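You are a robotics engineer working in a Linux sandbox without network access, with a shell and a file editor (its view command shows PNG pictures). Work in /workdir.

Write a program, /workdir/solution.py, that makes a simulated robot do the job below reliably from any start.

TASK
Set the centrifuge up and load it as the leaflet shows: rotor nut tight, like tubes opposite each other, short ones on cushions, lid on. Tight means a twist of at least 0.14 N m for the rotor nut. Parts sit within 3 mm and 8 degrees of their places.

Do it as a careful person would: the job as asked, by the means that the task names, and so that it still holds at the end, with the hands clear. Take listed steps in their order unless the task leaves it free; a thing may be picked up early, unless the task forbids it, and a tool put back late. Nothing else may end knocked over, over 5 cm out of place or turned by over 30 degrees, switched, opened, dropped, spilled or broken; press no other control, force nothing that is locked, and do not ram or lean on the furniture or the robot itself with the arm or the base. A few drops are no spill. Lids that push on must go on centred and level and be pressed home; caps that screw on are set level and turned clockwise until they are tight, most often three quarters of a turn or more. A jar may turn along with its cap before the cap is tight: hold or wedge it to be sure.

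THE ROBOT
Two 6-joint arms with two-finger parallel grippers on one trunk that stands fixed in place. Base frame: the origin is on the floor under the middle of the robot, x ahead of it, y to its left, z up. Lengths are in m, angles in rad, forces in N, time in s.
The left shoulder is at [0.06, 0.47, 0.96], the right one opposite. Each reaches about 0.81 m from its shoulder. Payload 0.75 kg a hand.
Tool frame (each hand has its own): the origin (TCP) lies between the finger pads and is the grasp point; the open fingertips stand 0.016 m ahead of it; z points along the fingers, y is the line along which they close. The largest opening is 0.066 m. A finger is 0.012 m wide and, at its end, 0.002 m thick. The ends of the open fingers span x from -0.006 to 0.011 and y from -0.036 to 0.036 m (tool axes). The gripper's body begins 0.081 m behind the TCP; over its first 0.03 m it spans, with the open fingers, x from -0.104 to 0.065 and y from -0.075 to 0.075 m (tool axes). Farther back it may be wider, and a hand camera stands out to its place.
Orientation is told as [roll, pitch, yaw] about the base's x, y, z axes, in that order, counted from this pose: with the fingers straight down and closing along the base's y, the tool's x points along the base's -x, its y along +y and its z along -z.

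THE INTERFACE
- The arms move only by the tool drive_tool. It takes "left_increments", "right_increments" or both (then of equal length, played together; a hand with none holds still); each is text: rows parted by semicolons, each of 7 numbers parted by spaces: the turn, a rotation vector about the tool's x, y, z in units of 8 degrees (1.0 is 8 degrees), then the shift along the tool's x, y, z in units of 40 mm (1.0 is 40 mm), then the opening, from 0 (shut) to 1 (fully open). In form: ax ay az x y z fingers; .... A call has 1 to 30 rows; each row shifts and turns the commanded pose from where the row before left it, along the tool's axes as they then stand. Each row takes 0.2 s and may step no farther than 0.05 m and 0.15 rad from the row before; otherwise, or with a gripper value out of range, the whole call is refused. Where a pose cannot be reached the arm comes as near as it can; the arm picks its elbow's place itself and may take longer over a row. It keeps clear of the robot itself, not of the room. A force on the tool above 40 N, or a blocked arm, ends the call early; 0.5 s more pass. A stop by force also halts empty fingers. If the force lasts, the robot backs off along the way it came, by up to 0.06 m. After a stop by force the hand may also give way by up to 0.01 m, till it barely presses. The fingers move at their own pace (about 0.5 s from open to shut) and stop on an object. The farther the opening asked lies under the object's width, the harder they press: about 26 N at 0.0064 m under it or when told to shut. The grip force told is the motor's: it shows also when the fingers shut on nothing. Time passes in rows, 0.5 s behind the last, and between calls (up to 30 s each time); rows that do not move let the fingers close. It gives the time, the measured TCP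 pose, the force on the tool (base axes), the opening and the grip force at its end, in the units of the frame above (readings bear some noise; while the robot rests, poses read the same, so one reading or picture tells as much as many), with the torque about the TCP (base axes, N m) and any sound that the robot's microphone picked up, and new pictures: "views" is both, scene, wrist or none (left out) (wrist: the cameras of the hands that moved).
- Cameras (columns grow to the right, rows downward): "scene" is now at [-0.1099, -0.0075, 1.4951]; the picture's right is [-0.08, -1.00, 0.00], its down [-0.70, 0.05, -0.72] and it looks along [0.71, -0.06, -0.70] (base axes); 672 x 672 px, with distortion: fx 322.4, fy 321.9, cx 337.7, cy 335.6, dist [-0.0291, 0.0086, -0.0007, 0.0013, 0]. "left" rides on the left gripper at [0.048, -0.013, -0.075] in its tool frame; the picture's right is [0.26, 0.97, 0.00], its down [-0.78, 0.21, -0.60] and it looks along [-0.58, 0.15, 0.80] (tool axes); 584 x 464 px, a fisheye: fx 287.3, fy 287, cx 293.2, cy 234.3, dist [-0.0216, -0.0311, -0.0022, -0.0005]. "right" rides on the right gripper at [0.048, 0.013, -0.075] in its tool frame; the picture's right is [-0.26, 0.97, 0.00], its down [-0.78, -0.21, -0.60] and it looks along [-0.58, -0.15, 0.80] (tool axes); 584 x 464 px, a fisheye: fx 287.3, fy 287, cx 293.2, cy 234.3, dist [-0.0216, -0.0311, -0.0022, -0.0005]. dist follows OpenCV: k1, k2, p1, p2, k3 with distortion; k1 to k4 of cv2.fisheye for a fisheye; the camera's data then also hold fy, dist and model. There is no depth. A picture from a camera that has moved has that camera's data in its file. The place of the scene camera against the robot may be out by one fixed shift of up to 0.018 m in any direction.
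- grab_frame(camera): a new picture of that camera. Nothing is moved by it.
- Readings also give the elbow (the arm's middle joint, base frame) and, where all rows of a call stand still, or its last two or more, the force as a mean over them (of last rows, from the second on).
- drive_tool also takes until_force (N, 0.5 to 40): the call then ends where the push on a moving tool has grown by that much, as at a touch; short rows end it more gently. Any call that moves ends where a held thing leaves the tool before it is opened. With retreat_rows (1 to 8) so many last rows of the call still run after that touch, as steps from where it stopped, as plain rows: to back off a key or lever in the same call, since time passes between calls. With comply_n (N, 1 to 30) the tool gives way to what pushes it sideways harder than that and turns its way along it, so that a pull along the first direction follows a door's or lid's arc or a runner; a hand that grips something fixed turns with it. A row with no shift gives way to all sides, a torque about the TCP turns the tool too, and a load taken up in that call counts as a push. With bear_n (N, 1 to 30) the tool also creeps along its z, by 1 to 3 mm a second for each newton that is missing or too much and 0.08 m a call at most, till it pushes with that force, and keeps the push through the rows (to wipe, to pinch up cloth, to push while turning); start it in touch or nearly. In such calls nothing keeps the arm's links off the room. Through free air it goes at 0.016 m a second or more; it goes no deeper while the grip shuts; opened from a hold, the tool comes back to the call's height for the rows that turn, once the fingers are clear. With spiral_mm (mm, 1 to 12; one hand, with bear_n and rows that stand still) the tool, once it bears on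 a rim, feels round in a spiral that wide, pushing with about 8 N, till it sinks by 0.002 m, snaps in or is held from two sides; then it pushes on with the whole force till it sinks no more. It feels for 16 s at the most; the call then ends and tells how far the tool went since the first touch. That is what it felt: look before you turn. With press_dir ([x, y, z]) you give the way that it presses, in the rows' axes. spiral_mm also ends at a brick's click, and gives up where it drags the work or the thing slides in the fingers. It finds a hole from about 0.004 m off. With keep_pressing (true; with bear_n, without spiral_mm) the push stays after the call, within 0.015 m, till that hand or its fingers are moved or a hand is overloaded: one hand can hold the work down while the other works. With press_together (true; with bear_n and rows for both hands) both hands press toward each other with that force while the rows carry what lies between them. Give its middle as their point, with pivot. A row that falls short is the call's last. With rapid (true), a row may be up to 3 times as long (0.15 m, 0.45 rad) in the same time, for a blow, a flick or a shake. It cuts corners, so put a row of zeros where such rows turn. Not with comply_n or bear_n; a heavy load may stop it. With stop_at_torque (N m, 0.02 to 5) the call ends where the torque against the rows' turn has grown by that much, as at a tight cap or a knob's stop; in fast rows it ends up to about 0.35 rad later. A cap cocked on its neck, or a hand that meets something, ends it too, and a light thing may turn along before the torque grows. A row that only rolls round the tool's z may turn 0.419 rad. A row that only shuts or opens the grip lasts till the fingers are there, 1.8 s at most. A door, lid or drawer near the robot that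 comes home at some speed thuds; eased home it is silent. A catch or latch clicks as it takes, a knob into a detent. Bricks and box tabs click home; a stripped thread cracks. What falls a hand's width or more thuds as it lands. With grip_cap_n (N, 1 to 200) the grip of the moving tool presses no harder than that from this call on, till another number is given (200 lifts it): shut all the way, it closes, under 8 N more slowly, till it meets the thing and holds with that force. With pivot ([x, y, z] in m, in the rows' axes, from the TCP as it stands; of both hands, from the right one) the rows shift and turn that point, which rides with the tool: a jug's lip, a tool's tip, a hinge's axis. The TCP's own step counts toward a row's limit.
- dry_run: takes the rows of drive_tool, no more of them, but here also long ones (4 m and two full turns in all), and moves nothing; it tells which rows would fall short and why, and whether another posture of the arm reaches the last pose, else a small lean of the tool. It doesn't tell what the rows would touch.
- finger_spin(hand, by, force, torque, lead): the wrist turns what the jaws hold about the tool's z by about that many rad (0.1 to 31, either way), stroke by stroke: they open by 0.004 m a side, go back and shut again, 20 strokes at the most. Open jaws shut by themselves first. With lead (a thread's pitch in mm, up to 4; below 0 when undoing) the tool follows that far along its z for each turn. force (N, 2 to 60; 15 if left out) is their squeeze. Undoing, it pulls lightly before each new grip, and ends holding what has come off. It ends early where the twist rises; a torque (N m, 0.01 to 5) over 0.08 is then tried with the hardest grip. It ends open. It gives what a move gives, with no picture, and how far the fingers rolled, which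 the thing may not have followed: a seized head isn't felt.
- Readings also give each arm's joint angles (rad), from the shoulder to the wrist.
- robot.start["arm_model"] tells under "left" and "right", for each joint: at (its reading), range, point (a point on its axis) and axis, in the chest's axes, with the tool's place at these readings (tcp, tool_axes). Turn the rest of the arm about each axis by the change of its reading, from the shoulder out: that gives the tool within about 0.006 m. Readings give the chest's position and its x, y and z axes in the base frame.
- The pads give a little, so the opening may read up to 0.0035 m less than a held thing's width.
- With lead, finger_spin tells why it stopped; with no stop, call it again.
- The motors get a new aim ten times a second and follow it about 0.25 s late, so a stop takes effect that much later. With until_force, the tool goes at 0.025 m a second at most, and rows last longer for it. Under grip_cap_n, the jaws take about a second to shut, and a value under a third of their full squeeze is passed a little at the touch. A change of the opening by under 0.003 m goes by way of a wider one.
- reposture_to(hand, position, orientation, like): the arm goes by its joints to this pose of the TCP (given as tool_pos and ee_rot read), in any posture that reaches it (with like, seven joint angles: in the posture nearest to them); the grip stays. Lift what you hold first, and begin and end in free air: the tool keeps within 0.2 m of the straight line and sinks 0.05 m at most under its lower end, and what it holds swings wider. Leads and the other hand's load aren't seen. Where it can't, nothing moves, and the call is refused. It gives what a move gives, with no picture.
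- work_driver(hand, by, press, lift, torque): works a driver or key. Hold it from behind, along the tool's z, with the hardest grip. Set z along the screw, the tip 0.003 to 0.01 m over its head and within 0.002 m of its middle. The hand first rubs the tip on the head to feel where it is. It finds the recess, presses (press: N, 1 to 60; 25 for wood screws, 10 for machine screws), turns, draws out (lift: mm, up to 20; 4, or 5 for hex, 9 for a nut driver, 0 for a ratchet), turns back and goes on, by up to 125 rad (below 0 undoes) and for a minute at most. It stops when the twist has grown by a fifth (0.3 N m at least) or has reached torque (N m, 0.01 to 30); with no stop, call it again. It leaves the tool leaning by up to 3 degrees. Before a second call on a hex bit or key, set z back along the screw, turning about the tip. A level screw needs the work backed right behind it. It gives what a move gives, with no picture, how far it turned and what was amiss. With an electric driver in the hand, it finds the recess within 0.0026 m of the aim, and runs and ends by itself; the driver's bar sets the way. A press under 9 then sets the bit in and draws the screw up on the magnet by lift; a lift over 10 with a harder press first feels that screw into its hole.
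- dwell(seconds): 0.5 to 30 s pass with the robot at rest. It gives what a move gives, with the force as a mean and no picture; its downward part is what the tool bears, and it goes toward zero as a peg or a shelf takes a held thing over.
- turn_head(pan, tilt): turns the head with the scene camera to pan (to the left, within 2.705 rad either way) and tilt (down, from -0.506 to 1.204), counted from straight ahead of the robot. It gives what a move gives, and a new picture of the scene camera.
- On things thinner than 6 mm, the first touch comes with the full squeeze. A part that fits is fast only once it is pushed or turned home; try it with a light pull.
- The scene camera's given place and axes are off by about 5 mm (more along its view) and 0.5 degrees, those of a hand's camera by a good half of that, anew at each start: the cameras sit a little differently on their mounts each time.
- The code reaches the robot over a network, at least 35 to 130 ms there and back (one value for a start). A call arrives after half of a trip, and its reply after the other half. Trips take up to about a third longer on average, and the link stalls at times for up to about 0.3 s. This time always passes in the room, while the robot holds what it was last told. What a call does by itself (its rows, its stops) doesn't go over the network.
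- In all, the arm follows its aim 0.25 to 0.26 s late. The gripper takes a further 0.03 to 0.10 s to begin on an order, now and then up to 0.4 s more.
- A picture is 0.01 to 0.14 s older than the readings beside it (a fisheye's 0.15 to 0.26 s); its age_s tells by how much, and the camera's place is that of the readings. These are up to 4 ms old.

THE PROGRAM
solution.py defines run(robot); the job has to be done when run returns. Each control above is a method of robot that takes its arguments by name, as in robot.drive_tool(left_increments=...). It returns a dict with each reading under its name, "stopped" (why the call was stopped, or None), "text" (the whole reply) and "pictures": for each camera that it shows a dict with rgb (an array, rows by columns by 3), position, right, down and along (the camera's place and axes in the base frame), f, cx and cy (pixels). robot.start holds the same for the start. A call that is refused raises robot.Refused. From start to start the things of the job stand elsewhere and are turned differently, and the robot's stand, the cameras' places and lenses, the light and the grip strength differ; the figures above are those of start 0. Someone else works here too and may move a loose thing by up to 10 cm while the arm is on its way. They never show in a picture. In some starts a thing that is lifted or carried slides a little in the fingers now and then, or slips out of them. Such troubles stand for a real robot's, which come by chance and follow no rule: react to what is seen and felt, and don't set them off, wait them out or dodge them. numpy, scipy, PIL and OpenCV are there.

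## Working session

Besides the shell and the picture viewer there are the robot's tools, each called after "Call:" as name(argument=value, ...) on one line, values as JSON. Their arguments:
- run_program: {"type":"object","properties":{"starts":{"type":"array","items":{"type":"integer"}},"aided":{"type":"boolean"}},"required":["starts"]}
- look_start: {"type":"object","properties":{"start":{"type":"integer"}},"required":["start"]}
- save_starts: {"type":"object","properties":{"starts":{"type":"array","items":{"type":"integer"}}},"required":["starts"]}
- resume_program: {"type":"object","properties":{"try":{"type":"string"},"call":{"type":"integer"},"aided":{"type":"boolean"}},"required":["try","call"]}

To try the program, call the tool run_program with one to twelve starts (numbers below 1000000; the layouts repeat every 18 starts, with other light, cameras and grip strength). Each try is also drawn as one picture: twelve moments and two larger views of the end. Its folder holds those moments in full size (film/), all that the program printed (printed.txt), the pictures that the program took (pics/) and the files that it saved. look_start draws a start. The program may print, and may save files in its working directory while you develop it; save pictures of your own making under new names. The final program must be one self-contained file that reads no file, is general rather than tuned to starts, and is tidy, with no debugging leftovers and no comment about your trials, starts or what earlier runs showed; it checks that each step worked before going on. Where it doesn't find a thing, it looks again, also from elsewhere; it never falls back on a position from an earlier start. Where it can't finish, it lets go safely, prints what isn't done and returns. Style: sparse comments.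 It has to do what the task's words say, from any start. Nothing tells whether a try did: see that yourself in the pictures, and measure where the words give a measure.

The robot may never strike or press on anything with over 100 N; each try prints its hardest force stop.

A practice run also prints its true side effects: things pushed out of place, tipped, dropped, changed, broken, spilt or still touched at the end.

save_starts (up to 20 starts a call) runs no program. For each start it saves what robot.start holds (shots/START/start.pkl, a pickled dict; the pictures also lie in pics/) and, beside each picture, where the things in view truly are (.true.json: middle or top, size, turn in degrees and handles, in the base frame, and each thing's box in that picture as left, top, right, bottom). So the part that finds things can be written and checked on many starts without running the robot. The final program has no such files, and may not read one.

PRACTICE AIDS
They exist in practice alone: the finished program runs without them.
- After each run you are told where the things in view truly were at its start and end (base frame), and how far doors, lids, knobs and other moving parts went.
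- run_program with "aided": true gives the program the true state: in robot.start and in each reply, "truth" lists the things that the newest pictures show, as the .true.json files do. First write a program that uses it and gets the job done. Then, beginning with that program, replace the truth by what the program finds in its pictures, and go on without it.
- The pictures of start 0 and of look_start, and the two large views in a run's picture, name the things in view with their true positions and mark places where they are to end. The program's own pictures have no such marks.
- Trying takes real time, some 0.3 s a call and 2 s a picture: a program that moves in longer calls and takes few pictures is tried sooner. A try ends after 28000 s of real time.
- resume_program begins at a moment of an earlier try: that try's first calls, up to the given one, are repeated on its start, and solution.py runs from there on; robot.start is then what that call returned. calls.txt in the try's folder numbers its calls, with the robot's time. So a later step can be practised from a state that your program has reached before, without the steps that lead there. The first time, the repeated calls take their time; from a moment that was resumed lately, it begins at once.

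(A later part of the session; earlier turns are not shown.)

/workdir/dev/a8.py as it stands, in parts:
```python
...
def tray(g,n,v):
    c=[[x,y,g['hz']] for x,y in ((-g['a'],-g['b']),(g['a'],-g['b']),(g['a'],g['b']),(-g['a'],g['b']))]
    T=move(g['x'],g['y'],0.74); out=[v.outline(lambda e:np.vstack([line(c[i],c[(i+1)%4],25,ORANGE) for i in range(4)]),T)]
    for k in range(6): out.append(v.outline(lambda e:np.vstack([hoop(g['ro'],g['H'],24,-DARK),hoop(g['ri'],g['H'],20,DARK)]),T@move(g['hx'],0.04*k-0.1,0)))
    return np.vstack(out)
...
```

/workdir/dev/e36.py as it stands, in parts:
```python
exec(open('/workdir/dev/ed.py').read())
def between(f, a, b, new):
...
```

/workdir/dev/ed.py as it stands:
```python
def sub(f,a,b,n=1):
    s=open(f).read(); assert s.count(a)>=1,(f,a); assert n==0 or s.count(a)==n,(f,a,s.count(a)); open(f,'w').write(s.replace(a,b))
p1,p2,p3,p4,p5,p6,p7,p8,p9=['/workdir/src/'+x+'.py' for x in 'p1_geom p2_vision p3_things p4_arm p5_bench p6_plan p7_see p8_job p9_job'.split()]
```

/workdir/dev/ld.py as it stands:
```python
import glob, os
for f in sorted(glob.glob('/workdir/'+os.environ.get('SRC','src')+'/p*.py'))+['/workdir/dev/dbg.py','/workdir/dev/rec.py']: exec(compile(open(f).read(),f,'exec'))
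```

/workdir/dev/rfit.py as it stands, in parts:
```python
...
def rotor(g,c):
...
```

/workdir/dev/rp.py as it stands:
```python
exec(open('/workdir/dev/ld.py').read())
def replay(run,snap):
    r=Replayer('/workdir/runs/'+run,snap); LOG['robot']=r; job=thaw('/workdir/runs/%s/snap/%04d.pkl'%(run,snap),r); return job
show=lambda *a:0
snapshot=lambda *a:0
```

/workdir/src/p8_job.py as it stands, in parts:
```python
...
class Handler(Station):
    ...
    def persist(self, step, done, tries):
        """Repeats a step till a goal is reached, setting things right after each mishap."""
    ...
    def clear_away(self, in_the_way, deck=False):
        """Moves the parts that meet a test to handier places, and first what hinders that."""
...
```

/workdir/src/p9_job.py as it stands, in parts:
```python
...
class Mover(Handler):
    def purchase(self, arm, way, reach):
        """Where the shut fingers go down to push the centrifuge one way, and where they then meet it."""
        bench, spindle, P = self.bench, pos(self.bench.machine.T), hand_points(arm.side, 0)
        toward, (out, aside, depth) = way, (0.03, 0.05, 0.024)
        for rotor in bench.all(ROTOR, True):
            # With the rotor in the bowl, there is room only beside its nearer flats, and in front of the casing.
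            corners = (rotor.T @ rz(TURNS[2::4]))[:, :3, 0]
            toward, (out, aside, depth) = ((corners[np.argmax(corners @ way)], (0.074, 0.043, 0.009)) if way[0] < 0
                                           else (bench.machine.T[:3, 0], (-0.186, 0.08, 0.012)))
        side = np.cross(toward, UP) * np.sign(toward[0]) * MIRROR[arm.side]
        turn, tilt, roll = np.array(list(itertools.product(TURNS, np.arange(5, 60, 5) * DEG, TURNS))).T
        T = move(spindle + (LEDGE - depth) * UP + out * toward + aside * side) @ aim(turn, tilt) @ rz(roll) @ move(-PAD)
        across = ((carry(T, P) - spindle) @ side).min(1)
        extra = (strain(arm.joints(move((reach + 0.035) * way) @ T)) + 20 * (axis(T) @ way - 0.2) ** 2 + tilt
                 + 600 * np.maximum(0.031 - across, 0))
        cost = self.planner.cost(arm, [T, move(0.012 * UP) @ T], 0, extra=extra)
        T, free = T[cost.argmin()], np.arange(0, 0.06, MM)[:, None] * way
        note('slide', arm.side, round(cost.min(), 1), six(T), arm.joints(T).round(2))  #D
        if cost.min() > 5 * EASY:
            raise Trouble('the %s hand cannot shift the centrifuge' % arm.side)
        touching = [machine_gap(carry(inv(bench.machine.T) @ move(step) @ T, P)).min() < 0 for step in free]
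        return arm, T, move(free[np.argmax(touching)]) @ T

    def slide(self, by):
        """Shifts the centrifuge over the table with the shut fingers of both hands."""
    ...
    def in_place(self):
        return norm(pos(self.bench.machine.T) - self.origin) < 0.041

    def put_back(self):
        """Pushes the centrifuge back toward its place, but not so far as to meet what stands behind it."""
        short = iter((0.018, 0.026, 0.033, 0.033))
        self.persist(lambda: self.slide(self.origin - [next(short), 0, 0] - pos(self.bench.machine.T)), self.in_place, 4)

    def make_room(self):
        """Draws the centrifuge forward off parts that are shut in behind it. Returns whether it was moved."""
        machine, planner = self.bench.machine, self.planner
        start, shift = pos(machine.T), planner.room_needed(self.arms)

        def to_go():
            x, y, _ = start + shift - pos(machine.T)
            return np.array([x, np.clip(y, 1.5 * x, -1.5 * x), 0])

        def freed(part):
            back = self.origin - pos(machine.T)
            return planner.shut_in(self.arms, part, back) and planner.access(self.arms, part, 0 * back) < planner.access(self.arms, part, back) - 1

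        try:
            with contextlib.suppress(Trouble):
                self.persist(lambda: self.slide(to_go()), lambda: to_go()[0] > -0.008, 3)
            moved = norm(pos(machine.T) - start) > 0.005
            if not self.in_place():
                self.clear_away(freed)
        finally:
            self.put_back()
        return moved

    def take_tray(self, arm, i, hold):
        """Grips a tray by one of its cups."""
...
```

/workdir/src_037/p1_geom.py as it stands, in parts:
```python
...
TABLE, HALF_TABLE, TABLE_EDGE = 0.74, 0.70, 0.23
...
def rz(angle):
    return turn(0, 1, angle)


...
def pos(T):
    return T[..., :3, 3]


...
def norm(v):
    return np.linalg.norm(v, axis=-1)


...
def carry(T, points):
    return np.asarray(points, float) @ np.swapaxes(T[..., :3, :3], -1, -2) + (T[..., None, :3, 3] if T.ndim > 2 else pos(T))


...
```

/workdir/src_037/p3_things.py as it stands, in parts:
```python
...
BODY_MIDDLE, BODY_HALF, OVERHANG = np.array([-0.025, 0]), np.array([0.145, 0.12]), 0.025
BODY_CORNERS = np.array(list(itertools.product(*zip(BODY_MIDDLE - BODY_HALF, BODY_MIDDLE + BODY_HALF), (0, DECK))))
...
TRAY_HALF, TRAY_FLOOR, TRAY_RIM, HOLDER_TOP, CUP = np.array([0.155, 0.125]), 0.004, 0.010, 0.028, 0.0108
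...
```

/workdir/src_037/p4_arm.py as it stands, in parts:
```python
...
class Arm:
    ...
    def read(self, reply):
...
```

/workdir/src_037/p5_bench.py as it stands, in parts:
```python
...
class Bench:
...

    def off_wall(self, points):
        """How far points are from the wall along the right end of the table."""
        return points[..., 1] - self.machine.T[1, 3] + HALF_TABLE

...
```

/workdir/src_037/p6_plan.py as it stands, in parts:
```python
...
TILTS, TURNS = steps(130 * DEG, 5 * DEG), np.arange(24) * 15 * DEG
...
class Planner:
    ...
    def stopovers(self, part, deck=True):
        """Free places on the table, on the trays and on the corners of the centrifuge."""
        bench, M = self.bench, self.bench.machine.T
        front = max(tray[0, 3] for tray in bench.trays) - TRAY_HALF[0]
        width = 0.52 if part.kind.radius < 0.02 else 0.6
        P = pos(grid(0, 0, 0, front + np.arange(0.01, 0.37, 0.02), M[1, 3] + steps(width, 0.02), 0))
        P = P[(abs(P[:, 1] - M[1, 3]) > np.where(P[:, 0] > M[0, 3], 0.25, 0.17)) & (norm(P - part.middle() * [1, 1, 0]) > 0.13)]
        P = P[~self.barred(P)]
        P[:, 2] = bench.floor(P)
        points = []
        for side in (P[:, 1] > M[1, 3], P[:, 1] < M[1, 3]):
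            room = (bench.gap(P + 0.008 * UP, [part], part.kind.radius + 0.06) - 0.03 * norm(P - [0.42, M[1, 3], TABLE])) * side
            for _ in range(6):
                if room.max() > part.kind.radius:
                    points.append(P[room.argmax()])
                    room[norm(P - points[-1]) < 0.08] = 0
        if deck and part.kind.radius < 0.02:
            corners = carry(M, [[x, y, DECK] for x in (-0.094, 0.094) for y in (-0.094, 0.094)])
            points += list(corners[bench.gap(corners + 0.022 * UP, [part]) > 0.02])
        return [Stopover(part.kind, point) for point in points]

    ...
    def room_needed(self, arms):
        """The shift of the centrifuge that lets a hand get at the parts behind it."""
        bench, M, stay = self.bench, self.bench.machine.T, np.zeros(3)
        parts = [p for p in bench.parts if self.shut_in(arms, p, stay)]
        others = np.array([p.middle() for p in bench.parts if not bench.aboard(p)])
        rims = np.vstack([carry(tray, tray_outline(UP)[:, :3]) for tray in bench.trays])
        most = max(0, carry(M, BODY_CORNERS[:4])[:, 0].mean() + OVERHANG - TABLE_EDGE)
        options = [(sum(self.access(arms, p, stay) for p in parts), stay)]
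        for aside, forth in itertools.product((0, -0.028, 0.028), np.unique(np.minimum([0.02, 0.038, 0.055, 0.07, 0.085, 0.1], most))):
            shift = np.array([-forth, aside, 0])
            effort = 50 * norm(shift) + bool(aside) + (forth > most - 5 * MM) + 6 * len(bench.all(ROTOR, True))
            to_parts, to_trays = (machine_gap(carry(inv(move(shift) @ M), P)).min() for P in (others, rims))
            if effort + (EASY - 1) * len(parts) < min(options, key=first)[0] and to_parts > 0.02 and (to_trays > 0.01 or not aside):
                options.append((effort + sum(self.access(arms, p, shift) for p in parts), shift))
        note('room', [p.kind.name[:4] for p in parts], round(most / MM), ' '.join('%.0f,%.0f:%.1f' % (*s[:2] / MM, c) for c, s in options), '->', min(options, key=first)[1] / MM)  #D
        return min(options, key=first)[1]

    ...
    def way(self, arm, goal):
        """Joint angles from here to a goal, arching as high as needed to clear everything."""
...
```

View /workdir/v/a.png

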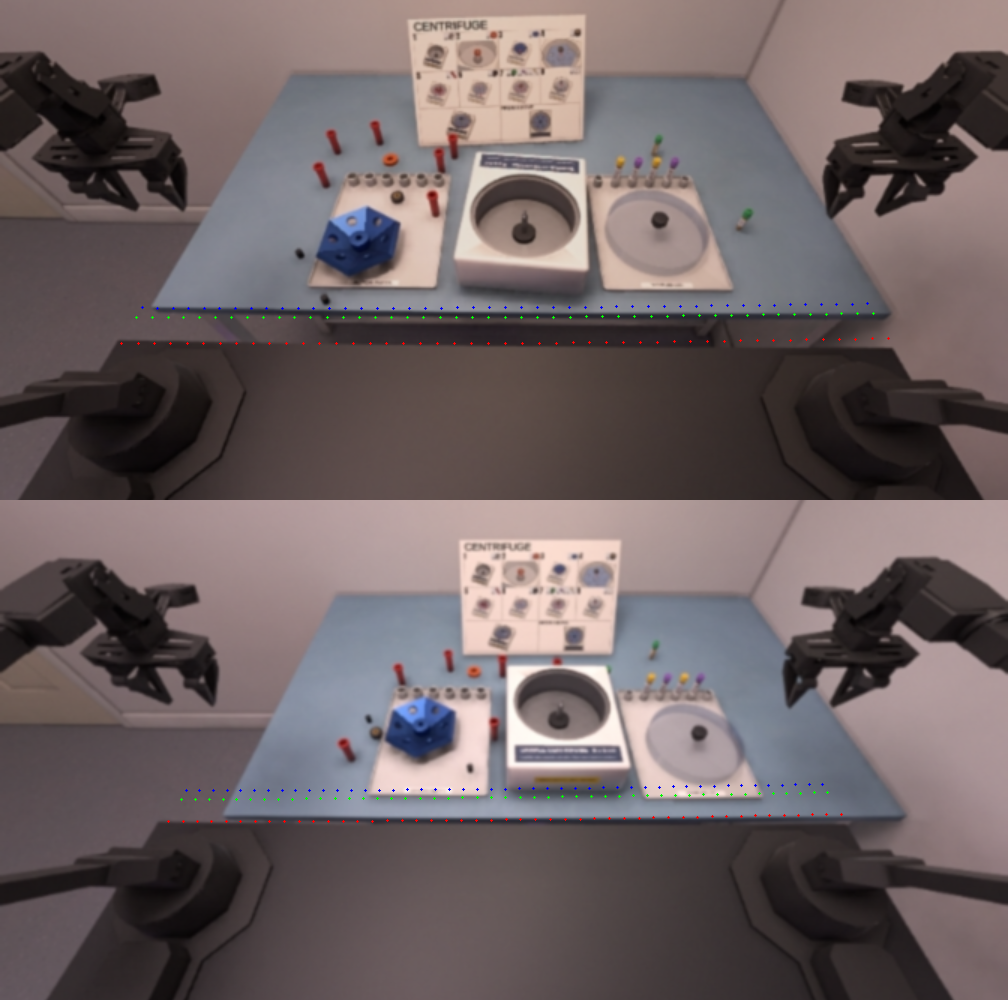

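```bash
cd /workdir; cat > /tmp/e.py <<'E'
exec(open('/workdir/dev/ed.py').read())
sub(p5,'''    def off_wall(self, points):''','''    def front(self):
        """The line that the trays keep to, a little back from the table's edge."""
        return max(tray[0, 3] for tray in self.trays) - TRAY_HALF[0]

    def off_wall(self, points):''')
sub(p6,'''        front = max(tray[0, 3] for tray in bench.trays) - TRAY_HALF[0]
''','')
sub(p6,'front + np.arange(0.01, 0.37, 0.02)','bench.front() + np.arange(0.01, 0.37, 0.02)')
sub(p6,'''        most = max(0, carry(M, BODY_CORNERS[:4])[:, 0].mean() + OVERHANG - TABLE_EDGE)''',
'''        face = np.sort(carry(M, BODY_CORNERS)[:, 0])[:4].mean()
        most = max(0, face + OVERHANG - max(TABLE_EDGE, bench.front() - 0.05))''')
sub(p9,'''            corners = (rotor.T @ rz(TURNS[2::4]))[:, :3, 0]
            toward, (out, aside, depth) = ((corners[np.argmax(corners @ way)], (0.074, 0.043, 0.009)) if way[0] < 0
                                           else (bench.machine.T[:3, 0], (-0.186, 0.08, 0.012)))
''','''            ways = (rotor.T @ rz(TURNS[2::4]) if way[0] < 0 else bench.machine.T @ rz(TURNS[::6]))[:, :3, 0]
            toward = ways[np.argmax(ways @ way)]
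            face = ((carry(bench.machine.T, BODY_CORNERS) - spindle) @ toward).min()
            out, aside, depth = (0.074, 0.043, 0.009) if way[0] < 0 else (face - 0.016, 0.08, 0.012)
''')
sub(p9,'''        try:
            with contextlib.suppress(Trouble):
                self.persist(lambda: self.slide(to_go()), lambda: to_go()[0] > -0.008, 3)
            moved = norm(pos(machine.T) - start) > 0.005
            if not self.in_place():
                self.clear_away(freed)
        finally:
            self.put_back()
        return moved
''','''        with contextlib.suppress(Trouble):
            self.persist(lambda: self.slide(to_go()), lambda: to_go()[0] > -0.008, 3)
        moved = norm(pos(machine.T) - start) > 0.005
        if moved and not self.in_place():
            with contextlib.suppress(Trouble, Missing):
                self.clear_away(freed)
            with contextlib.suppress(Trouble):
                self.put_back()
        return moved
''')
E
python3 /tmp/e.py; cat dev/drops.py; python3 dev/smoke2.py 037_start72 807 loaded 2>&1 | cut -c1-200 | tail -20
```

```text
_pick, _lift = Handler.pick, Station.lift
DROP = {'left': 3, 'rng': None, 'now': False, 'done': set()}
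def _dpick(self, arm, part, seat):
    DROP['rng'] = DROP['rng'] or np.random.default_rng(int(self.origin[0] * 1e6))
    chance = 0.4 if part.kind in TUBES else 0.08 if part.kind.lies else 0.05
    DROP['now'] = DROP['left'] > 0 and not part.lying() and part.kind not in DROP['done'] and DROP['rng'].random() < chance
    try: _pick(self, arm, part, seat)
    finally: DROP['now'] = False
def _dlift(self, arm, first_step=0.01 * UP):
    if DROP['now'] and arm.held:
        DROP['now'] = False; DROP['left'] -= 1; DROP['done'].add(arm.held.kind); r = DROP['rng']
        T = move(first_step) @ arm.pose(); way = (pos(self.bench.machine.T) - pos(T)) * [1, 1, 0]
        h = r.uniform(0.01, 0.07)
        arm.glide(T, move(h * UP) @ T, move(h * UP + 0.02 * unit(way)) @ T @ twist([0, r.uniform(-0.3, 0.3), 0, 0, 0, 0]))
        note('LETTING GO', arm.held.kind.name, six(arm.held.T)); print('(test: letting go of the %s)' % arm.held.kind.name)
        arm.jaws(arm.opening + 0.02); arm.glide(move(0.05 * UP) @ arm.pose()); arm.jaws(0)
    return _lift(self, arm, first_step)
Handler.pick, Station.lift = _dpick, _dlift
807    0 slide left 8.9 [126.2 -72.9 -11.9 384.7  11.9 834.3] [0.74 0.9  1.03 0.61 1.37 2.66]
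807    1 slide right 8.8 [-134.1  -55.6    6.   370.7  -89.2  834.3] [0.66 0.61 1.59 0.76 1.   2.63]
813    1 apart [0.07]
813    1    in [-0.1 -0.1  0.  -0.6  0.3  1. ] [ 2.8 -1.9  0. ]
815    1 apart [0.06]
815    1    in [ 0.  -0.   0.1 -0.3 -0.1 -0.2] [-0.6  0.3 -2.8]
836    1 relocate 0.9 [ 0.   0.   0.  43.8  4.6  0. ]
836    2 slide left 0.5 [  0.  168.1 -25.7 280.2  48.6 833.8] [ 1.09  0.41  1.85 -0.05  0.6   1.13]
836    3 slide right 0.6 [  22.2  168.7   27.7  263.3 -118.4  833.5] [1.05 0.25 2.12 0.03 0.42 1.35]
841    3 apart [0.09]
841    3    in [ 0.  -0.   0.  -0.  -0.  -0.1] [ 2.8 -1.9  0. ]
843    3 apart [0.06]
843    3    in [-0.  -0.  -0.1 -0.1  0.  -0.1] [-0.6  0.3 -2.8]
859    3 relocate 0.9 [  0.    0.    0.  -30.2  -4.2   0. ]
```

```bash
cd /workdir; for s in 72 73 75 76 78 80 82 84 86 87; do echo == $s; grep -n "DROP\|drop\|TROUBLE\|STOP" runs/037_start$s/log.txt | cut -c1-120 | awk -F: '{k=$3; sub(/^ *[0-9]+ /,"",k); if(k==p){n++} else {if(p!="")print ln": "p" x"n; p=k; n=1; ln=$1}} END{print ln": "p" x"n}' | head -20; done
```

```text
== 72
:  x75
== 73
:  x23
== 75
:  x20
== 76
:  x2
== 78
:  x13
== 80
:  x1
== 82
:  x21
== 84
:  x4
== 86
:  x9
== 87
:  x22
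```

```bash
cd /workdir; for s in 72 73 75 76 78 80 82 84 86 87; do echo == $s; grep -n "LETTING\|TROUBLE\|STOP" runs/037_start$s/log.txt | cut -c1-130 | python3 -c "
import sys,re
p=None;n=0
for l in sys.stdin:
    ln,rest=l.rstrip().split(':',1); k=re.sub(r'^\s*\d+\s+\d+\s','',rest)
    if k==p: n+=1
    else:
        if p: print(l0,p,'x%d'%n if n>1 else '')
        p=k;n=1;l0=ln
print(l0,p,'x%d'%n if n>1 else '')" | head -16; done
```

```text
== 72
478 TROUBLE the sleeve could not be held over its place 
610 LETTING GO cushion [ 10.7  -6.4  -0.1 421.5 394.5 837.5] 
611 TROUBLE the cushion slipped out of the fingers 
697 LETTING GO yellow tube [   4.4  -15.1    0.2  626.7 -241.5  827.8] 
698 TROUBLE the yellow tube slipped out of the fingers 
702 TROUBLE the yellow tube is not where it was 
785 LETTING GO green tube [  -0.     4.1    0.1  701.  -365.8  791.7] 
786 TROUBLE the green tube slipped out of the fingers 
790 TROUBLE the yellow tube is not where it was 
794 TROUBLE the green tube is not where it was x3
898 TROUBLE the left hand cannot shift the centrifuge x65
1075 STOPPED Traceback (most recent call last): 
== 73
197 LETTING GO rotor [ -6.1   7.   30.  436.6 159.8 814.5] 
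198 TROUBLE the rotor slipped out of the fingers 
243 TROUBLE the rotor nut is not where it was 
918 LETTING GO green tube [   0.     9.7    0.   602.5 -481.4  807.1] 
919 TROUBLE the green tube slipped out of the fingers 
931 LETTING GO purple tube [   2.9   -9.8   -0.1  570.1 -374.6  820.8] 
932 TROUBLE the purple tube slipped out of the fingers 
972 TROUBLE the purple tube is not where it was x18
1073 STOPPED Traceback (most recent call last): 
== 75
321 LETTING GO sleeve [  6.7   6.7  -0.2 646.6 128.1 808.5] 
322 TROUBLE the sleeve slipped out of the fingers 
466 TROUBLE the fingers missed the sleeve 
532 TROUBLE no hand can get at the sleeve x17
597 STOPPED Traceback (most recent call last): 
== 76
125 LETTING GO rotor nut [ -4.    8.5   0.4 309.9 234.3 843.2] 
126 TROUBLE the rotor nut slipped out of the fingers 
127 STOPPED Traceback (most recent call last): 
== 78
618 LETTING GO yellow tube [  -8.7   14.7    0.3  531.  -146.4  822.5] 
619 TROUBLE the yellow tube slipped out of the fingers 
669 LETTING GO green tube [  -4.5    7.3    0.1  487.5 -384.1  798.2] 
670 TROUBLE the green tube slipped out of the fingers 
675 TROUBLE the green tube is not where it was x3
699 LETTING GO purple tube [   3.9   15.6   -0.4  527.5 -167.   810. ] 
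700 TROUBLE the purple tube slipped out of the fingers 
744 TROUBLE the green tube is not where it was x6
855 TROUBLE the yellow tube is not where it was 
== 80
666 LETTING GO purple tube [  -0.1    0.7    0.2  550.4 -252.3  781.6] 
667 TROUBLE the purple tube slipped out of the fingers 
== 82
590 LETTING GO yellow tube [   0.5   -2.9    0.2  561.1 -313.1  821.2] 
591 TROUBLE the yellow tube slipped out of the fingers 
640 LETTING GO green tube [  -4.1   15.4    0.   574.7 -296.2  809.1] 
641 TROUBLE the green tube slipped out of the fingers 
689 LETTING GO purple tube [   1.5   -7.     0.   568.1 -350.6  829.3] 
690 TROUBLE the purple tube slipped out of the fingers 
812 TROUBLE no hand can get at the green tube 
816 TROUBLE the green tube is not where it was 
820 TROUBLE no hand can get at the green tube 
824 TROUBLE the green tube is not where it was x2
832 TROUBLE no hand can get at the green tube x4
848 TROUBLE the green tube is not where it was 
852 TROUBLE no hand can get at the green tube 
856 TROUBLE the green tube is not where it was x3
868 TROUBLE no hand can get at the green tube x3
877 STOPPED Traceback (most recent call last): 
== 84
551 TROUBLE the cushion is not where it was 
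598 LETTING GO yellow tube [  -8.    12.7    0.1  525.4 -246.1  803.4] 
599 TROUBLE the yellow tube slipped out of the fingers 
651 LETTING GO green tube [  -0.1  -14.8    0.3  626.6 -420.5  817.2] 
652 TROUBLE the green tube slipped out of the fingers 
653 STOPPED Traceback (most recent call last): 
== 86
40 TROUBLE the damper ring is not where it was 
598 LETTING GO purple tube [  -2.6   10.2    0.1  539.1 -277.9  818.9] 
599 TROUBLE the purple tube slipped out of the fingers 
648 LETTING GO yellow tube [  -1.9    6.1   -0.1  546.2 -315.8  795.4] 
649 TROUBLE the yellow tube slipped out of the fingers 
697 LETTING GO green tube [   5.9  -10.3    0.2  664.5 -142.5  833. ] 
698 TROUBLE the green tube slipped out of the fingers 
703 TROUBLE the green tube is not where it was x3
761 TROUBLE the fingers missed the green tube x2
== 87
148 TROUBLE the damper ring is not where it was 
515 LETTING GO sleeve [  1.6   5.6  -0.1 612.7 243.9 821. ] 
516 TROUBLE the sleeve slipped out of the fingers 
594 TROUBLE no hand can get at the sleeve x12
648 TROUBLE no grip was found on the sleeve 
651 TROUBLE no hand can get at the sleeve x4
673 TROUBLE no grip was found on the sleeve 
676 TROUBLE no hand can get at the sleeve 
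677 STOPPED Traceback (most recent call last): 
```

```bash
cd /workdir; sed -n 669,700p runs/037_start78/log.txt | cut -c1-200; echo; sed -n 738,790p runs/037_start78/log.txt | cut -c1-200; cat dev/fl.py; cat dev/sh.py
```

```text
636 1611 LETTING GO green tube [  -4.5    7.3    0.1  487.5 -384.1  798.2]
639 1615 TROUBLE the green tube slipped out of the fingers
641 1620 found green tube 1 [  -0.    -0.     0.   510.4 -368.3  740. ] [0.77 0.44]
641 1620 options green tube [ 0.51 -0.37  0.74] [(np.float64(0.3), 'r', 'green tube', [0.487, 0.106, 0.797])]
643 1625   tray 0.27 [ 0.   0.   0.6 -4.  -2.6  0. ]
643 1625 far green tube right 0.32 0.48 65 [  -0.     0.     0.   506.6 -369.6  740. ] [-3.8 -1.3  0. ]
643 1625 TROUBLE the green tube is not where it was
645 1629 found green tube 1 [  -0.    -0.     0.   512.5 -361.2  740. ] [0.69 0.32]
645 1630 options green tube [ 0.51 -0.36  0.74] [(np.float64(0.4), 'r', 'green tube', [0.487, 0.106, 0.797])]
647 1636   tray 0.61 [-0.   0.   0.1 -5.  -1.1 -0. ]
647 1636 far green tube right 0.44 0.31 65 [   0.     0.     0.   523.  -350.6  740. ] [10.5 10.5  0. ]
647 1637   grip 0.4 [-102.  -132.9   13.4   18.1    0.    65.3] [ 0.38  0.64  1.52 -0.35  0.99  1.83]
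649 1641   near 0.24 67 [ 1.7  3.7 -0.8] [  -0.     0.     0.   524.7 -346.9  739.2]
649 1641 TROUBLE the green tube is not where it was
653 1648 found green tube 1 [   0.    -0.    -0.   523.9 -355.7  740. ] [0.71 0.62]
653 1649 options green tube [ 0.52 -0.36  0.74] [(np.float64(0.4), 'r', 'green tube', [0.487, 0.106, 0.797])]
655 1658   tray 0.57 [ 0.   0.   0.2 21.8 -0.7  0. ]
655 1658 far green tube right 0.00 0.00 65 [   0.     0.     0.   517.9 -360.2  740. ] [-6.  -4.5  0. ]
655 1658 TROUBLE the green tube is not where it was
657 1662 found green tube 1 [   0.    -0.     0.   529.6 -378.1  740. ] [0.7  0.56]
657 1663 options purple tube [ 0.56 -0.19  0.74] [(np.float64(0.4), 'r', 'purple tube', [0.493, 0.031, 0.78])]
659 1669   tray 0.40 [-0.   0.  -0.2 -0.9  0.4  0. ]
659 1669 far purple tube right 0.79 0.94 85 [  -0.    -0.     0.   559.3 -190.8  744. ] [-0.9  0.7  0. ]
659 1669   grip 0.4 [ -19.  -143.9    6.    47.1    0.    73.5] [ 0.69  0.69  1.44 -0.78  0.72  1.41]
661 1673   near 0.91 85 [ 0.9 -0.4 -0.6] [  -0.    -0.    -0.   560.2 -191.2  743.4]
661 1673    settle [  0.1  -0.3   0.1 -17.4  -0.7 -24.6] [1.3 1.2 1.2]
662 1674    settle [  0.1   0.1  -0.  -10.3  -0.4 -14.3] [ 0.2 -0.3  1.4]
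663 1675    settle [-0.2  0.   0.2 -3.5  1.5 -5. ] [1.1 0.1 1.3]
664 1676    settle [-0.3 -0.  -0.2  0.7  0.8 -0.2] [1.2 1.2 0.6]
665 1678   shut 14.8 [ 0.2  0.1  0.2 -0.9 -0.3 -0.6]
666 1683 LETTING GO purple tube [   3.9   15.6   -0.4  527.5 -167.   810. ]
669 1686 TROUBLE the purple tube slipped out of the fingers

707 1784   anchor land left 0.94 185 [ 0.1 -0.1 -0.3  0.6  0.1  0.2]
707 1784   after 0.74 [34, 34] [ 0.3  0.3 -0.  -0.7  0.9 -0.7] [-0.32  0.51 -0.67]
707 1784 snapshot 1784
707 1784 options green tube [ 0.53 -0.38  0.74] [(np.float64(0.6), 'r', 'green tube', [0.487, 0.106, 0.797])]
709 1793   tray 0.55 [ 0.   0.  -0.2  0.8 -0.7  0. ]
709 1793 far green tube right 0.00 0.00 67 [   0.     0.     0.   522.1 -376.6  740. ] [-7.5  1.5  0. ]
709 1793 TROUBLE the green tube is not where it was
711 1797 found green tube 1 [  -0.    -0.    -0.   534.4 -357.   740. ] [0.81 0.56]
711 1797 options green tube [ 0.53 -0.36  0.74] [(np.float64(0.8), 'r', 'green tube', [0.487, 0.106, 0.797])]
714 1807   tray 0.45 [ 0.   0.   0.1  2.1 -0.8 -0. ]
714 1807 far green tube right 0.38 0.34 67 [  -0.     0.     0.   544.9 -372.8  740. ] [ 10.5 -15.9   0. ]
714 1807   grip 0.7 [166.5 -44.6 -29.4  22.8   0.   63.8] [ 0.13  0.88  1.07  0.16  1.44 -2.55]
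716 1812   near 0.12 69 [ 0.5 -1.2 -0.2] [   0.    -0.     0.   545.4 -374.   739.8]
716 1812 TROUBLE the green tube is not where it was
720 1819 found green tube 1 [   0.    -0.     0.   532.6 -379.9  740. ] [0.6  0.65]
720 1820 options green tube [ 0.7  -0.3   0.74] [(np.float64(1.1), 'r', 'green tube', [0.487, 0.106, 0.797])]
722 1825 far green tube right 0.97 0.96 69 [  -0.    -0.     0.   702.5 -305.   740. ] [-1.  -0.9  0. ]
722 1825   grip 1.1 [   0.  -155.     0.    27.2    0.    62. ] [ 0.3   1.04  0.78 -0.2   0.86  0.35]
724 1830   near 0.88 69 [ 1.   0.1 -1.7] [  -0.    -0.     0.   703.5 -304.9  738.3]
724 1830    settle [  0.1  -0.3   0.4 -14.7  -1.  -29.1] [2.3 0.9 2.2]
725 1830    settle [ -0.2  -0.1   0.2  -9.5   0.3 -19.5] [ 2.8 -0.1  1.5]
726 1831    settle [-0.2 -0.2 -0.1 -4.9  0.3 -9.9] [2.2 1.1 2.3]
727 1832    settle [ 0.1  0.6 -0.3  3.2 -0.8  1.5] [-3.8 -1.3  1.1]
728 1833    settle [-0.1 -0.4  0.2 -3.7  0.4 -2.7] [-4.1 -2.   0.3]
729 1834    settle [-0.1 -0.1 -0.1  1.2 -0.1  2.3] [4.1 0.5 1.1]
730 1835    settle [-0.   0.2 -0.1  0.4 -0.1 -0.2] [-3.1 -1.5 -2.6]
731 1836   shut 14.7 [-0.2  0.  -0.3  0.6  0.7  0.6]
732 1840 place green tube 0.3 [ 1.15  0.72  1.27 -1.13  0.55  1.41]
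738 1855   anchor casi right 1.0 89 [ 0.1  0.  -0.1  0.2 -0.5 -1. ]
738 1855   anchor casi left 0.95 152 [-0.1  0.2 -0.   0.5  1.3 -0.2]
738 1855   track 0.87 [54, 76] [-0.1  0.1  0.4  0.2 -0.3  0.5] 26.9
738 1855   anchor land right 0.96 143 [ 0.6  0.3  0.  -0.6  0.7  3.1]
738 1855   anchor land left 0.92 177 [-0.   0.1 -0.2 -0.3 -0.5 -0.2]
738 1856   held 0.66 [50, 49, 50] [ 0.2 -1.4 -0.1 -1.3 -0.5 -1. ] to seat [-0.6 -2.1 -1.   3.  -0.5 68.5]
738 1856   host 0.89 [ 0.  -0.   0.  -0.4 -0.5 -0.4]
738 1856    lower [-0.6 -2.1] [ 3.4 -0.1 68.9] [0.4 1.3 1.2] 0
739 1858    lower [-0.2 -0.1] [ 0.3 -1.6 63.1] [-3.7 -4.9  0.3] 0
740 1859    lower [-0.   0.2] [-0.2 -1.  57.7] [-2.9 -5.3  1.2] 0
741 1860    lower [0.  0.1] [ 1.  -0.  52.9] [-3.  -5.1 -0.1] 0
742 1862    lower [-0.   0.2] [-0.2 -0.1 46.3] [-3.6 -5.4  1.7] 0
743 1863    lower [-0.1 -0.2] [ 1.1  0.1 41.3] [-2.3 -5.3  2.1] 0
744 1864    lower [-0.1 -0.2] [ 0.6 -0.6 36.5] [-3.5 -4.8  1.3] 0
745 1864    lower [-0.1 -0.2] [ 0.5 -0.2 26.9] [-3.4 -5.7  1.6] 0
746 1865    lower [-0.   0.1] [ 0.4  0.2 16.9] [-2.9 -5.2  1.1] 0
747 1866    lower [0.1 0.1] [ 0.5 -0.1  7. ] [-3.6 -5.8  3.2] 0
752 1873   anchor casi right 1.0 88 [-0.3  0.1 -0.   0.3  0.2 -2.1]
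752 1873   anchor casi left 1.0 137 [ 0.2 -0.   0.1  0.1  0.8  0.4]
752 1873   track 0.90 [47, 71] [-0.   0.2 -0.3  0.1 -0.3  0.4] 27.3
752 1873   anchor land right 0.94 134 [ 0.2 -0.   0.1 -0.5  0.6  0.6]
752 1874   anchor land left 0.98 160 [ 0.  -0.  -0.2  0.3 -0.1 -0.1]
752 1874   after 0.87 [34, 34] [ 1.9 -0.4 -0.  -0.9  1.8 -0.2] [-1.36 -0.22 -0.21]
752 1874 snapshot 1874
752 1874 options green tube [ 0.53 -0.38  0.74] [(np.float64(1.1), 'r', 'green tube', [0.365, 0.042, 0.798])]
exec(open('/workdir/dev/rp.py').read())
import re
note=lambda *a:0
cases=[('036_start83',632),('036_start83',634),('036_start83',1064),('036_start83',1066),('034_start107',558),('034_start107',712),('029_start24',612),('029_start24',624),('029_start20',1568),('029_start25',1588),('029_start25',1795),('029_start25',1930),('029_start25',2049)]
ims=[]
for run,n in cases:
    L=open('/workdir/runs/%s/log.txt'%run).read().split('\n')
    far=[l for l in L if re.match(r'\s*(%d|%d)\s+\d+ far'%(n,n-2),l)][-1]
    m=re.match(r'\s*(\d+)\s+\d+ far (.*?) (left|right).*?\[([^\]]*)\]',far); v=np.array(m[4].split(),float)
    kind=[k for k in KINDS if k.name==m[2]][0]; T=twist(np.r_[v[:3]*DEG,v[3:]*MM])
    snap=max(int(f[:-4]) for f in os.listdir('/workdir/runs/%s/snap'%run) if int(f[:-4])<n)
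    job=replay(run,snap); r=job.robot; arm=[a for a in job.arms if a.side==m[3]][0]; arm.held=None; arm.fix=np.eye(4)
    arm.read([x for _,_,x in r.log[:n] if 'left_tool_pos' in x][-1]); r.n=n-1; view=arm.look(); res=[]
    for tn in (0,1,2,np.pi,4,5):
        about=move(carry(T,kind.middle)); p=Part(kind,move(0.002,-0.002,0)@about@rz(tn)@inv(about)@T); mt=job.bench.refine([view],p,6*MM); res.append('%.2f/%.0f'%(mt,np.degrees(np.arctan2(*axis(p.T)[1::-1]))))
    print(run,n,kind.name,*res)
    E=view.outline(p.outline,p.T); c=view.project(E[:,:3]).mean(0); ims.append(draw(view,[E],c=c.astype(int),h=70,sc=2,text=str(n)))
tile(ims,5)
import sys,glob,cv2,numpy as np
run=glob.glob('/workdir/runs/'+sys.argv[1]+'*')[0]; a,b=int(sys.argv[2]),int(sys.argv[3]); tags=sys.argv[4].split(',') if len(sys.argv)>4 else None
fs=[f for f in sorted(glob.glob(run+'/show/*.jpg')) if a<=int(f.split('/')[-1].split('_')[0])<=b and (not tags or f[:-4].split('_')[-1] in tags)]
ims=[cv2.resize(cv2.imread(f),(380,380)) for f in fs[:20]]; c=min(5,len(ims))
while len(ims)%c: ims.append(ims[0]*0)
cv2.imwrite('/workdir/v/a.png',np.vstack([np.hstack(ims[i:i+c]) for i in range(0,len(ims),c)])); print(len(fs))
```

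```bash
cd /workdir; cat src/p2_vision.py
```

```text
# ---------------------------------------------------------------- outlines
# An outline has a row for each point: place, direction of travel, and the mix of log colours that is higher on its left.

ANY, DARK = np.zeros(3), np.full(3, -1 / 3)
RED, BLUE, ORANGE = np.array([1, -1, 0]), np.array([-0.5, -0.5, 1]), np.array([1, 0, -1])
YELLOW, PURPLE, GREEN = np.array([0.5, 0.5, -1]), np.array([0.5, -1, 0.5]), np.array([-0.5, 1, -0.5])


def hoop(radius, z, count, colour):
    a = np.arange(count) * 2 * np.pi / count
    c, s, o = np.cos(a), np.sin(a), np.zeros(count)
    return np.column_stack([radius * c, radius * s, o + z, -s, c, o, np.tile(colour, (count, 1))])


def line(a, b, count, colour):
    a, b, t = np.array(a, float), np.array(b, float), (np.arange(count)[:, None] + 0.5) / count
    return np.column_stack([a + t * (b - a), np.tile([*unit(b - a), *colour], (count, 1))])


def placed(T, outline):
    return np.column_stack([carry(T, outline[:, :3]), outline[:, 3:6] @ T[:3, :3].T, outline[:, 6:]])


def behind(points, eye, radius, z0, z1):
    """Which points an upright cylinder at the origin hides from the eye."""
    P = points[:, :3]
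    d = eye - P
    t = (np.array([[z0], [z1]]) - P[:, 2]) / np.where(abs(d[:, 2]) < 1e-9, 1e-9, d[:, 2])
    enter, leave = np.clip(t.min(0), 0, 1), np.clip(t.max(0), 0, 1)
    nearest = np.clip(-(P[:, :2] * d[:, :2]).sum(1) / ((d[:, :2] ** 2).sum(1) + 1e-12), enter, leave)
    return (leave > enter) & (norm(P[:, :2] + nearest[:, None] * d[:, :2]) < radius)


def seen_through(points, eye, radius, z):
    P = points[:, :3]
    crossing = P + ((z - P[:, 2]) / (eye[2] - P[:, 2]))[:, None] * (eye - P)
    return norm(crossing[:, :2]) < radius


def cylinder(eye, radius, z0, z1, colour):
    count = int(np.clip(radius / 0.0004, 20, 60))
    top, foot = hoop(radius, z1, count, colour), hoop(radius, z0, count, colour)
    foot[:, 3:6] *= -1
    rims = []
    for rim, faces_eye in ((top, eye[2] > z1), (foot, eye[2] < z0)):
        rim[:, 3:6] *= 1 if faces_eye else -1
        rims.append(rim[(rim[:, :2] @ eye[:2] < radius ** 2) == faces_eye])
    away = norm(eye[:2])
    if away > 1.3 * radius:
        for sign, za, zb in ((1, z0, z1), (-1, z1, z0)):
            a = np.arctan2(eye[1], eye[0]) + sign * np.arccos(radius / away)
            x, y = radius * np.cos(a), radius * np.sin(a)
            rims.append(line([x, y, za], [x, y, zb], int((z1 - z0) / 0.003) + 2, colour))
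    return np.vstack(rims)


def stack(cylinders, marks=()):
    """The outline of cylinders on one axis, with rings marked on their top faces."""
    def outline(eye):
        found = []
        for i, piece in enumerate(cylinders):
            E = cylinder(eye, *piece)
            for radius, z0, z1, _ in cylinders[:i] + cylinders[i + 1:]:
                E = E[~behind(E, eye, radius + 0.3 * MM, z0 - 0.3 * MM, z1 + 0.3 * MM)]
            found.append(E)
        found += [hoop(radius, z, 20, colour) for radius, z, colour in marks if eye[2] - z > 0.35 * norm(eye)]
        return np.vstack(found)
    return outline


# ---------------------------------------------------------------- pictures

SHADES = 0.36, 0.45, 0.57


class Blob:
    """The middle and the half axes of a convex patch in a picture."""

    def __init__(self, points):
        m = cv2.moments(cv2.convexHull(np.asarray(points, np.float32)))
        self.area = m['m00'] + 1e-9
        self.middle = np.array([m['m10'], m['m01']]) / self.area
        values, vectors = np.linalg.eigh(np.array([[m['mu20'], m['mu11']], [m['mu11'], m['mu02']]]) / self.area)
        self.axes = vectors * (2 * np.sqrt(abs(values))) @ vectors.T


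class View:
    def __init__(self, picture, white=1.0):
        self.rgb = cv2.GaussianBlur(picture['rgb'].astype(np.float32) / np.float32(white), (0, 0), 0.7)
        self.size = np.array(self.rgb.shape[1::-1])
        self.fisheye, self.k = picture['model'] == 'fisheye', np.array(picture['dist'], float)
        self.f, self.c = np.array([picture['f'], picture['fy']]), np.array([picture['cx'], picture['cy']])
        u, _, vt = np.linalg.svd(np.column_stack([picture['right'], picture['down'], picture['along']]))
        self.T = move(picture['position'])
        self.T[:3, :3] = u @ vt
        self.blind = np.ones(self.rgb.shape[:2], np.uint8)
        self.blind[3:-3, 3:-3] = 0
        if self.fisheye:
            rows, columns = np.indices(self.blind.shape)
            self.blind[np.hypot(columns - self.c[0], rows - self.c[1]) > 280] = 1
        self.exposure = np.percentile(self.rgb[::4, ::4].max(2)[self.blind[::4, ::4] == 0], 80)
        self.slopes, self.patches = None, {}

    def lens(self, X):
        k = self.k
        if self.fisheye:
            r = np.hypot(X[..., 0], X[..., 1]) + 1e-12
            t = np.minimum(np.arctan2(r, X[..., 2]), 1.3)
            return X[..., :2] * (t * np.polyval([*k[::-1], 1], t * t) / r)[..., None] * self.f + self.c
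        x, y = np.moveaxis(np.clip(X[..., :2] / np.maximum(X[..., 2:], 1e-3), -2, 2), -1, 0)
        r2 = x * x + y * y
        d = np.polyval([k[4], k[1], k[0], 1], r2)
        return np.stack([x * d + 2 * k[2] * x * y + k[3] * (r2 + 2 * x * x),
                         y * d + 2 * k[3] * x * y + k[2] * (r2 + 2 * y * y)], -1) * self.f + self.c

    def project(self, points):
        return self.lens((points - pos(self.T)) @ self.T[:3, :3])

    def ray(self, uv):
        m = (np.asarray(uv, float) - self.c) / self.f
        guess = m.copy()
        for _ in range(10):
            r = norm(guess)[..., None] + 1e-12
            X = np.concatenate([guess * np.sin(r) / r, np.cos(r)] if self.fisheye else [guess, r * 0 + 1], -1)
            guess = guess + m - (self.lens(X) - self.c) / self.f
        return unit(X) @ self.T[:3, :3].T

    def on_level(self, uv, z):
        d = self.ray(uv)
        return pos(self.T) + d * ((z - self.T[2, 3]) / np.minimum(d[..., 2:], -1e-3))

    def at(self, image, uv):
        i = np.clip(np.rint(uv).astype(int), 0, self.size - 1)
        return image[i[..., 1], i[..., 0]]

    def paint(self, image, hulls, grow=0):
        for points in hulls:
            hull = cv2.convexHull(np.rint(self.project(points) * 8).astype(np.int32))
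            cv2.fillConvexPoly(image, hull, 1, shift=3)
            if grow:
                cv2.polylines(image, [hull], True, 1, 2 * grow + 1, shift=3)
        return image

    def mask(self, hue, shade=0.5):
        """Where the picture has a hue (in degrees from red toward blue) or, for None, is darker than a shade of grey."""
        log = np.log(self.rgb + 14)
        strength, angle = cv2.cartToPolar(log[..., 0] - log[..., 1], log[..., 2] - log[..., 1])
        if hue is None:
            grey, width = cv2.max(cv2.max(self.rgb[..., 0], self.rgb[..., 1]), self.rgb[..., 2]), 31 if self.fisheye else 7
            around = cv2.morphologyEx(cv2.resize(grey, None, fx=0.25, fy=0.25), cv2.MORPH_CLOSE, np.ones((width, width)))
            grey = grey / np.clip(cv2.resize(around, tuple(self.size)), 1, self.exposure)
            found = (grey < shade) & (strength < 0.3) & (self.blind == 0)
            labels = cv2.connectedComponents(found.astype(np.uint8))[1]
            return (np.bincount(labels[found & (grey < 0.82 * shade)], minlength=labels.max() + 1) > 1)[labels]
        return (np.cos(angle - hue * DEG) > np.cos(22 * DEG)) & (strength > (0.42 if hue > 90 else 0.27)) & (self.blind == 0)

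    def blobs(self, hue):
        if hue not in self.patches:
            masks = [self.mask(hue, shade) for shade in SHADES] if hue is None else [self.mask(hue)]
            contours = [c for mask in masks for c in cv2.findContours(mask.astype(np.uint8), cv2.RETR_LIST, cv2.CHAIN_APPROX_SIMPLE)[0]]
            self.patches[hue] = [Blob((c + [[0.4, 0], [-0.4, 0], [0, 0.4], [0, -0.4]]).reshape(-1, 2))
                                 for c in contours if cv2.contourArea(c, True) < -5]
        return self.patches[hue]

    def within(self, blob, hue):
        """The blobs whose middles lie in a blob."""
        return {b for b in self.blobs(hue) if norm(np.linalg.solve(blob.axes, b.middle - blob.middle)) < 1}

    def normals(self, E):
        uv = self.project(E[:, :3])
        t = unit(self.project(E[:, :3] + 1e-4 * E[:, 3:6]) - uv)
        return uv, np.column_stack([-t[:, 1], t[:, 0]])

    def outline(self, shape, T):
        E = placed(T, shape(carry(inv(T), pos(self.T))))
        return E[self.at(self.blind, self.project(E[:, :3])) == 0]

    def without(self, hulls):
        """The same picture, blind where some things stand in the way."""
        view = copy.copy(self)
        view.blind, view.slopes, view.patches = self.paint(self.blind.copy(), hulls, 2), None, {}
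        return view

    def snap(self, uv, normal, colour, span):
        """The offset along each normal to the nearest strong edge of the right kind, and whether there is one."""
        s = np.arange(-span - 2.5, span + 2.51, 0.5)
        where = (uv[:, None] + s[:, None] * normal[:, None]).astype(np.float32)
        rgb = cv2.remap(self.rgb, where, None, cv2.INTER_CUBIC, borderMode=cv2.BORDER_REPLICATE)
        log = np.log(np.maximum(rgb, 0) + 14)
        fall, s, i = log[:, :-2] - log[:, 2:], s[1:-1], np.arange(len(uv))
        fall = np.where(colour.any(1)[:, None], (fall * colour[:, None]).sum(2), abs(fall).mean(2))
        peak, inner = np.zeros_like(fall), fall[:, 3:-3]
        peak[:, 3:-3] = inner * ((inner >= fall[:, 4:-2]) & (inner >= fall[:, 2:-4]))
        j = np.clip((np.minimum(peak, 0.2) * np.exp(-0.75 * (s / span) ** 2)).argmax(1), 3, len(s) - 4)
        strong, steep = peak[i, j] > 0.03, norm(rgb[:, 2:] - rgb[:, :-2])
        j += np.stack([steep[i, j + k] for k in range(-2, 3)]).argmax(0) - 2
        a, b, c = steep[i, j - 1], steep[i, j], steep[i, j + 1]
        offset = s[j] + 0.5 * np.clip(0.5 * (a - c) / np.minimum(a - 2 * b + c, -1e-6), -1, 1)
        return offset, strong & (self.at(self.blind, uv + offset[:, None] * normal) == 0)

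    def agreement(self, E, motions, by_length):
        """How well an outline lies on blurred edges of the picture after each of many rigid motions.

        By length, each pixel of the outline gains on an edge and loses off one."""
        if self.slopes is None:
            log = cv2.GaussianBlur(np.log(self.rgb + 14), (0, 0), 2.0 if self.fisheye else 1.2)
            self.slopes = np.stack(np.gradient(log, axis=(1, 0)), 2) * (self.blind == 0)[..., None, None]
        points = carry(motions, E[:, :3])
        uv = self.project(points)
        run = self.project(points + 1e-4 * (carry(motions, E[:, 3:6]) - pos(motions)[:, None])) - uv
        slope, t = self.at(self.slopes, uv), unit(run)
        fall = slope[..., 0, :] * t[..., 1:] - slope[..., 1, :] * t[..., :1]
        fall = np.where(E[:, 6:].any(1), (fall * E[:, 6:]).sum(-1), abs(fall).mean(-1) * (1 if by_length else 0.6))
        if by_length:
            return ((0.08 * np.tanh(fall / 0.08) - 0.02) * norm(run) / 0.3).sum(1)
        return np.clip(fall, -0.04, 0.06).sum(1)


def grid(*ranges):
    """All twists made of the given values for the three turns and three shifts."""
    v = np.array(list(itertools.product(*map(np.atleast_1d, ranges))), float)
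    T = move(v[:, 3:])
    T[:, :3, :3] = Rotation.from_rotvec(v[:, :3]).as_matrix()
    return T


def steps(reach, step):
    return np.arange(-round(reach / step), round(reach / step) + 1) * step


def search(views, shape, T, twists, about=None, sigma=None):
    """The best of many poses round a given one; with sigma, far ones must earn their distance."""
    about = T if about is None else about
    if not views:
        return T
    motions = about @ twists @ inv(about)
    outlines = [view.outline(shape, T) for view in views]
    stride = 1 + sum(map(len, outlines)) // 130 if len(motions) > 2000 and sigma is None else 1
    score = np.concatenate([sum(view.agreement(E[::stride], motions[i:i + 1000], sigma is not None) for view, E in zip(views, outlines))
                            for i in range(0, len(motions), 1000)])
    if sigma is not None:
        score -= 0.07 * ((untwist(twists) / sigma) ** 2).sum(1)
    return motions[score.argmax()] @ T


def fit(views, shape, T, sigma, about=None, spans=(6, 4, 3, 2, 2), prior=None):
    """Moves a shape onto the edges in the pictures. Returns its pose and the share of its outline that was matched."""
    prior = T if prior is None else prior
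    about = prior if about is None else about
    sigma, rest = np.maximum(sigma, 1e-6), inv(about) @ prior
    x, matched = untwist(inv(about) @ T @ inv(rest)), 0.0
    for span in spans:
        T = about @ twist(x) @ rest
        nudges = np.array([about @ twist(x + d) @ rest @ inv(T) for d in 1e-5 * np.eye(6)])
        J, r, visible = [np.zeros((0, 6))], [np.zeros(0)], 0
        for view in views:
            E = view.outline(shape, T)
            if len(E):
                uv, normal = view.normals(E)
                offset, found = view.snap(uv, normal, E[:, 6:], span)
                J.append(((view.project(carry(nudges, E[:, :3])) - uv) * normal).sum(2).T[found] / 1e-5)
                r.append(offset[found])
                visible += len(E)
        J, r, d = np.vstack(J), np.concatenate(r), np.zeros(6)
        for k in range(6):
            w = 4 / (1 + ((J @ d - r) / max(0.7, span / (1 + k / 2))) ** 2) ** 2
            d = np.linalg.solve(J.T @ (J * w[:, None]) + np.diag(sigma ** -2), J.T @ (w * r) - x / sigma ** 2)
        x = x + d
        matched = (abs(J @ d - r) < 1).sum() / max(visible, 15)
    return about @ twist(x) @ rest, matched


def spread(turns, shifts):
    return np.concatenate([np.broadcast_to(turns, 3) * DEG, np.broadcast_to(shifts, 3) * MM])
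```

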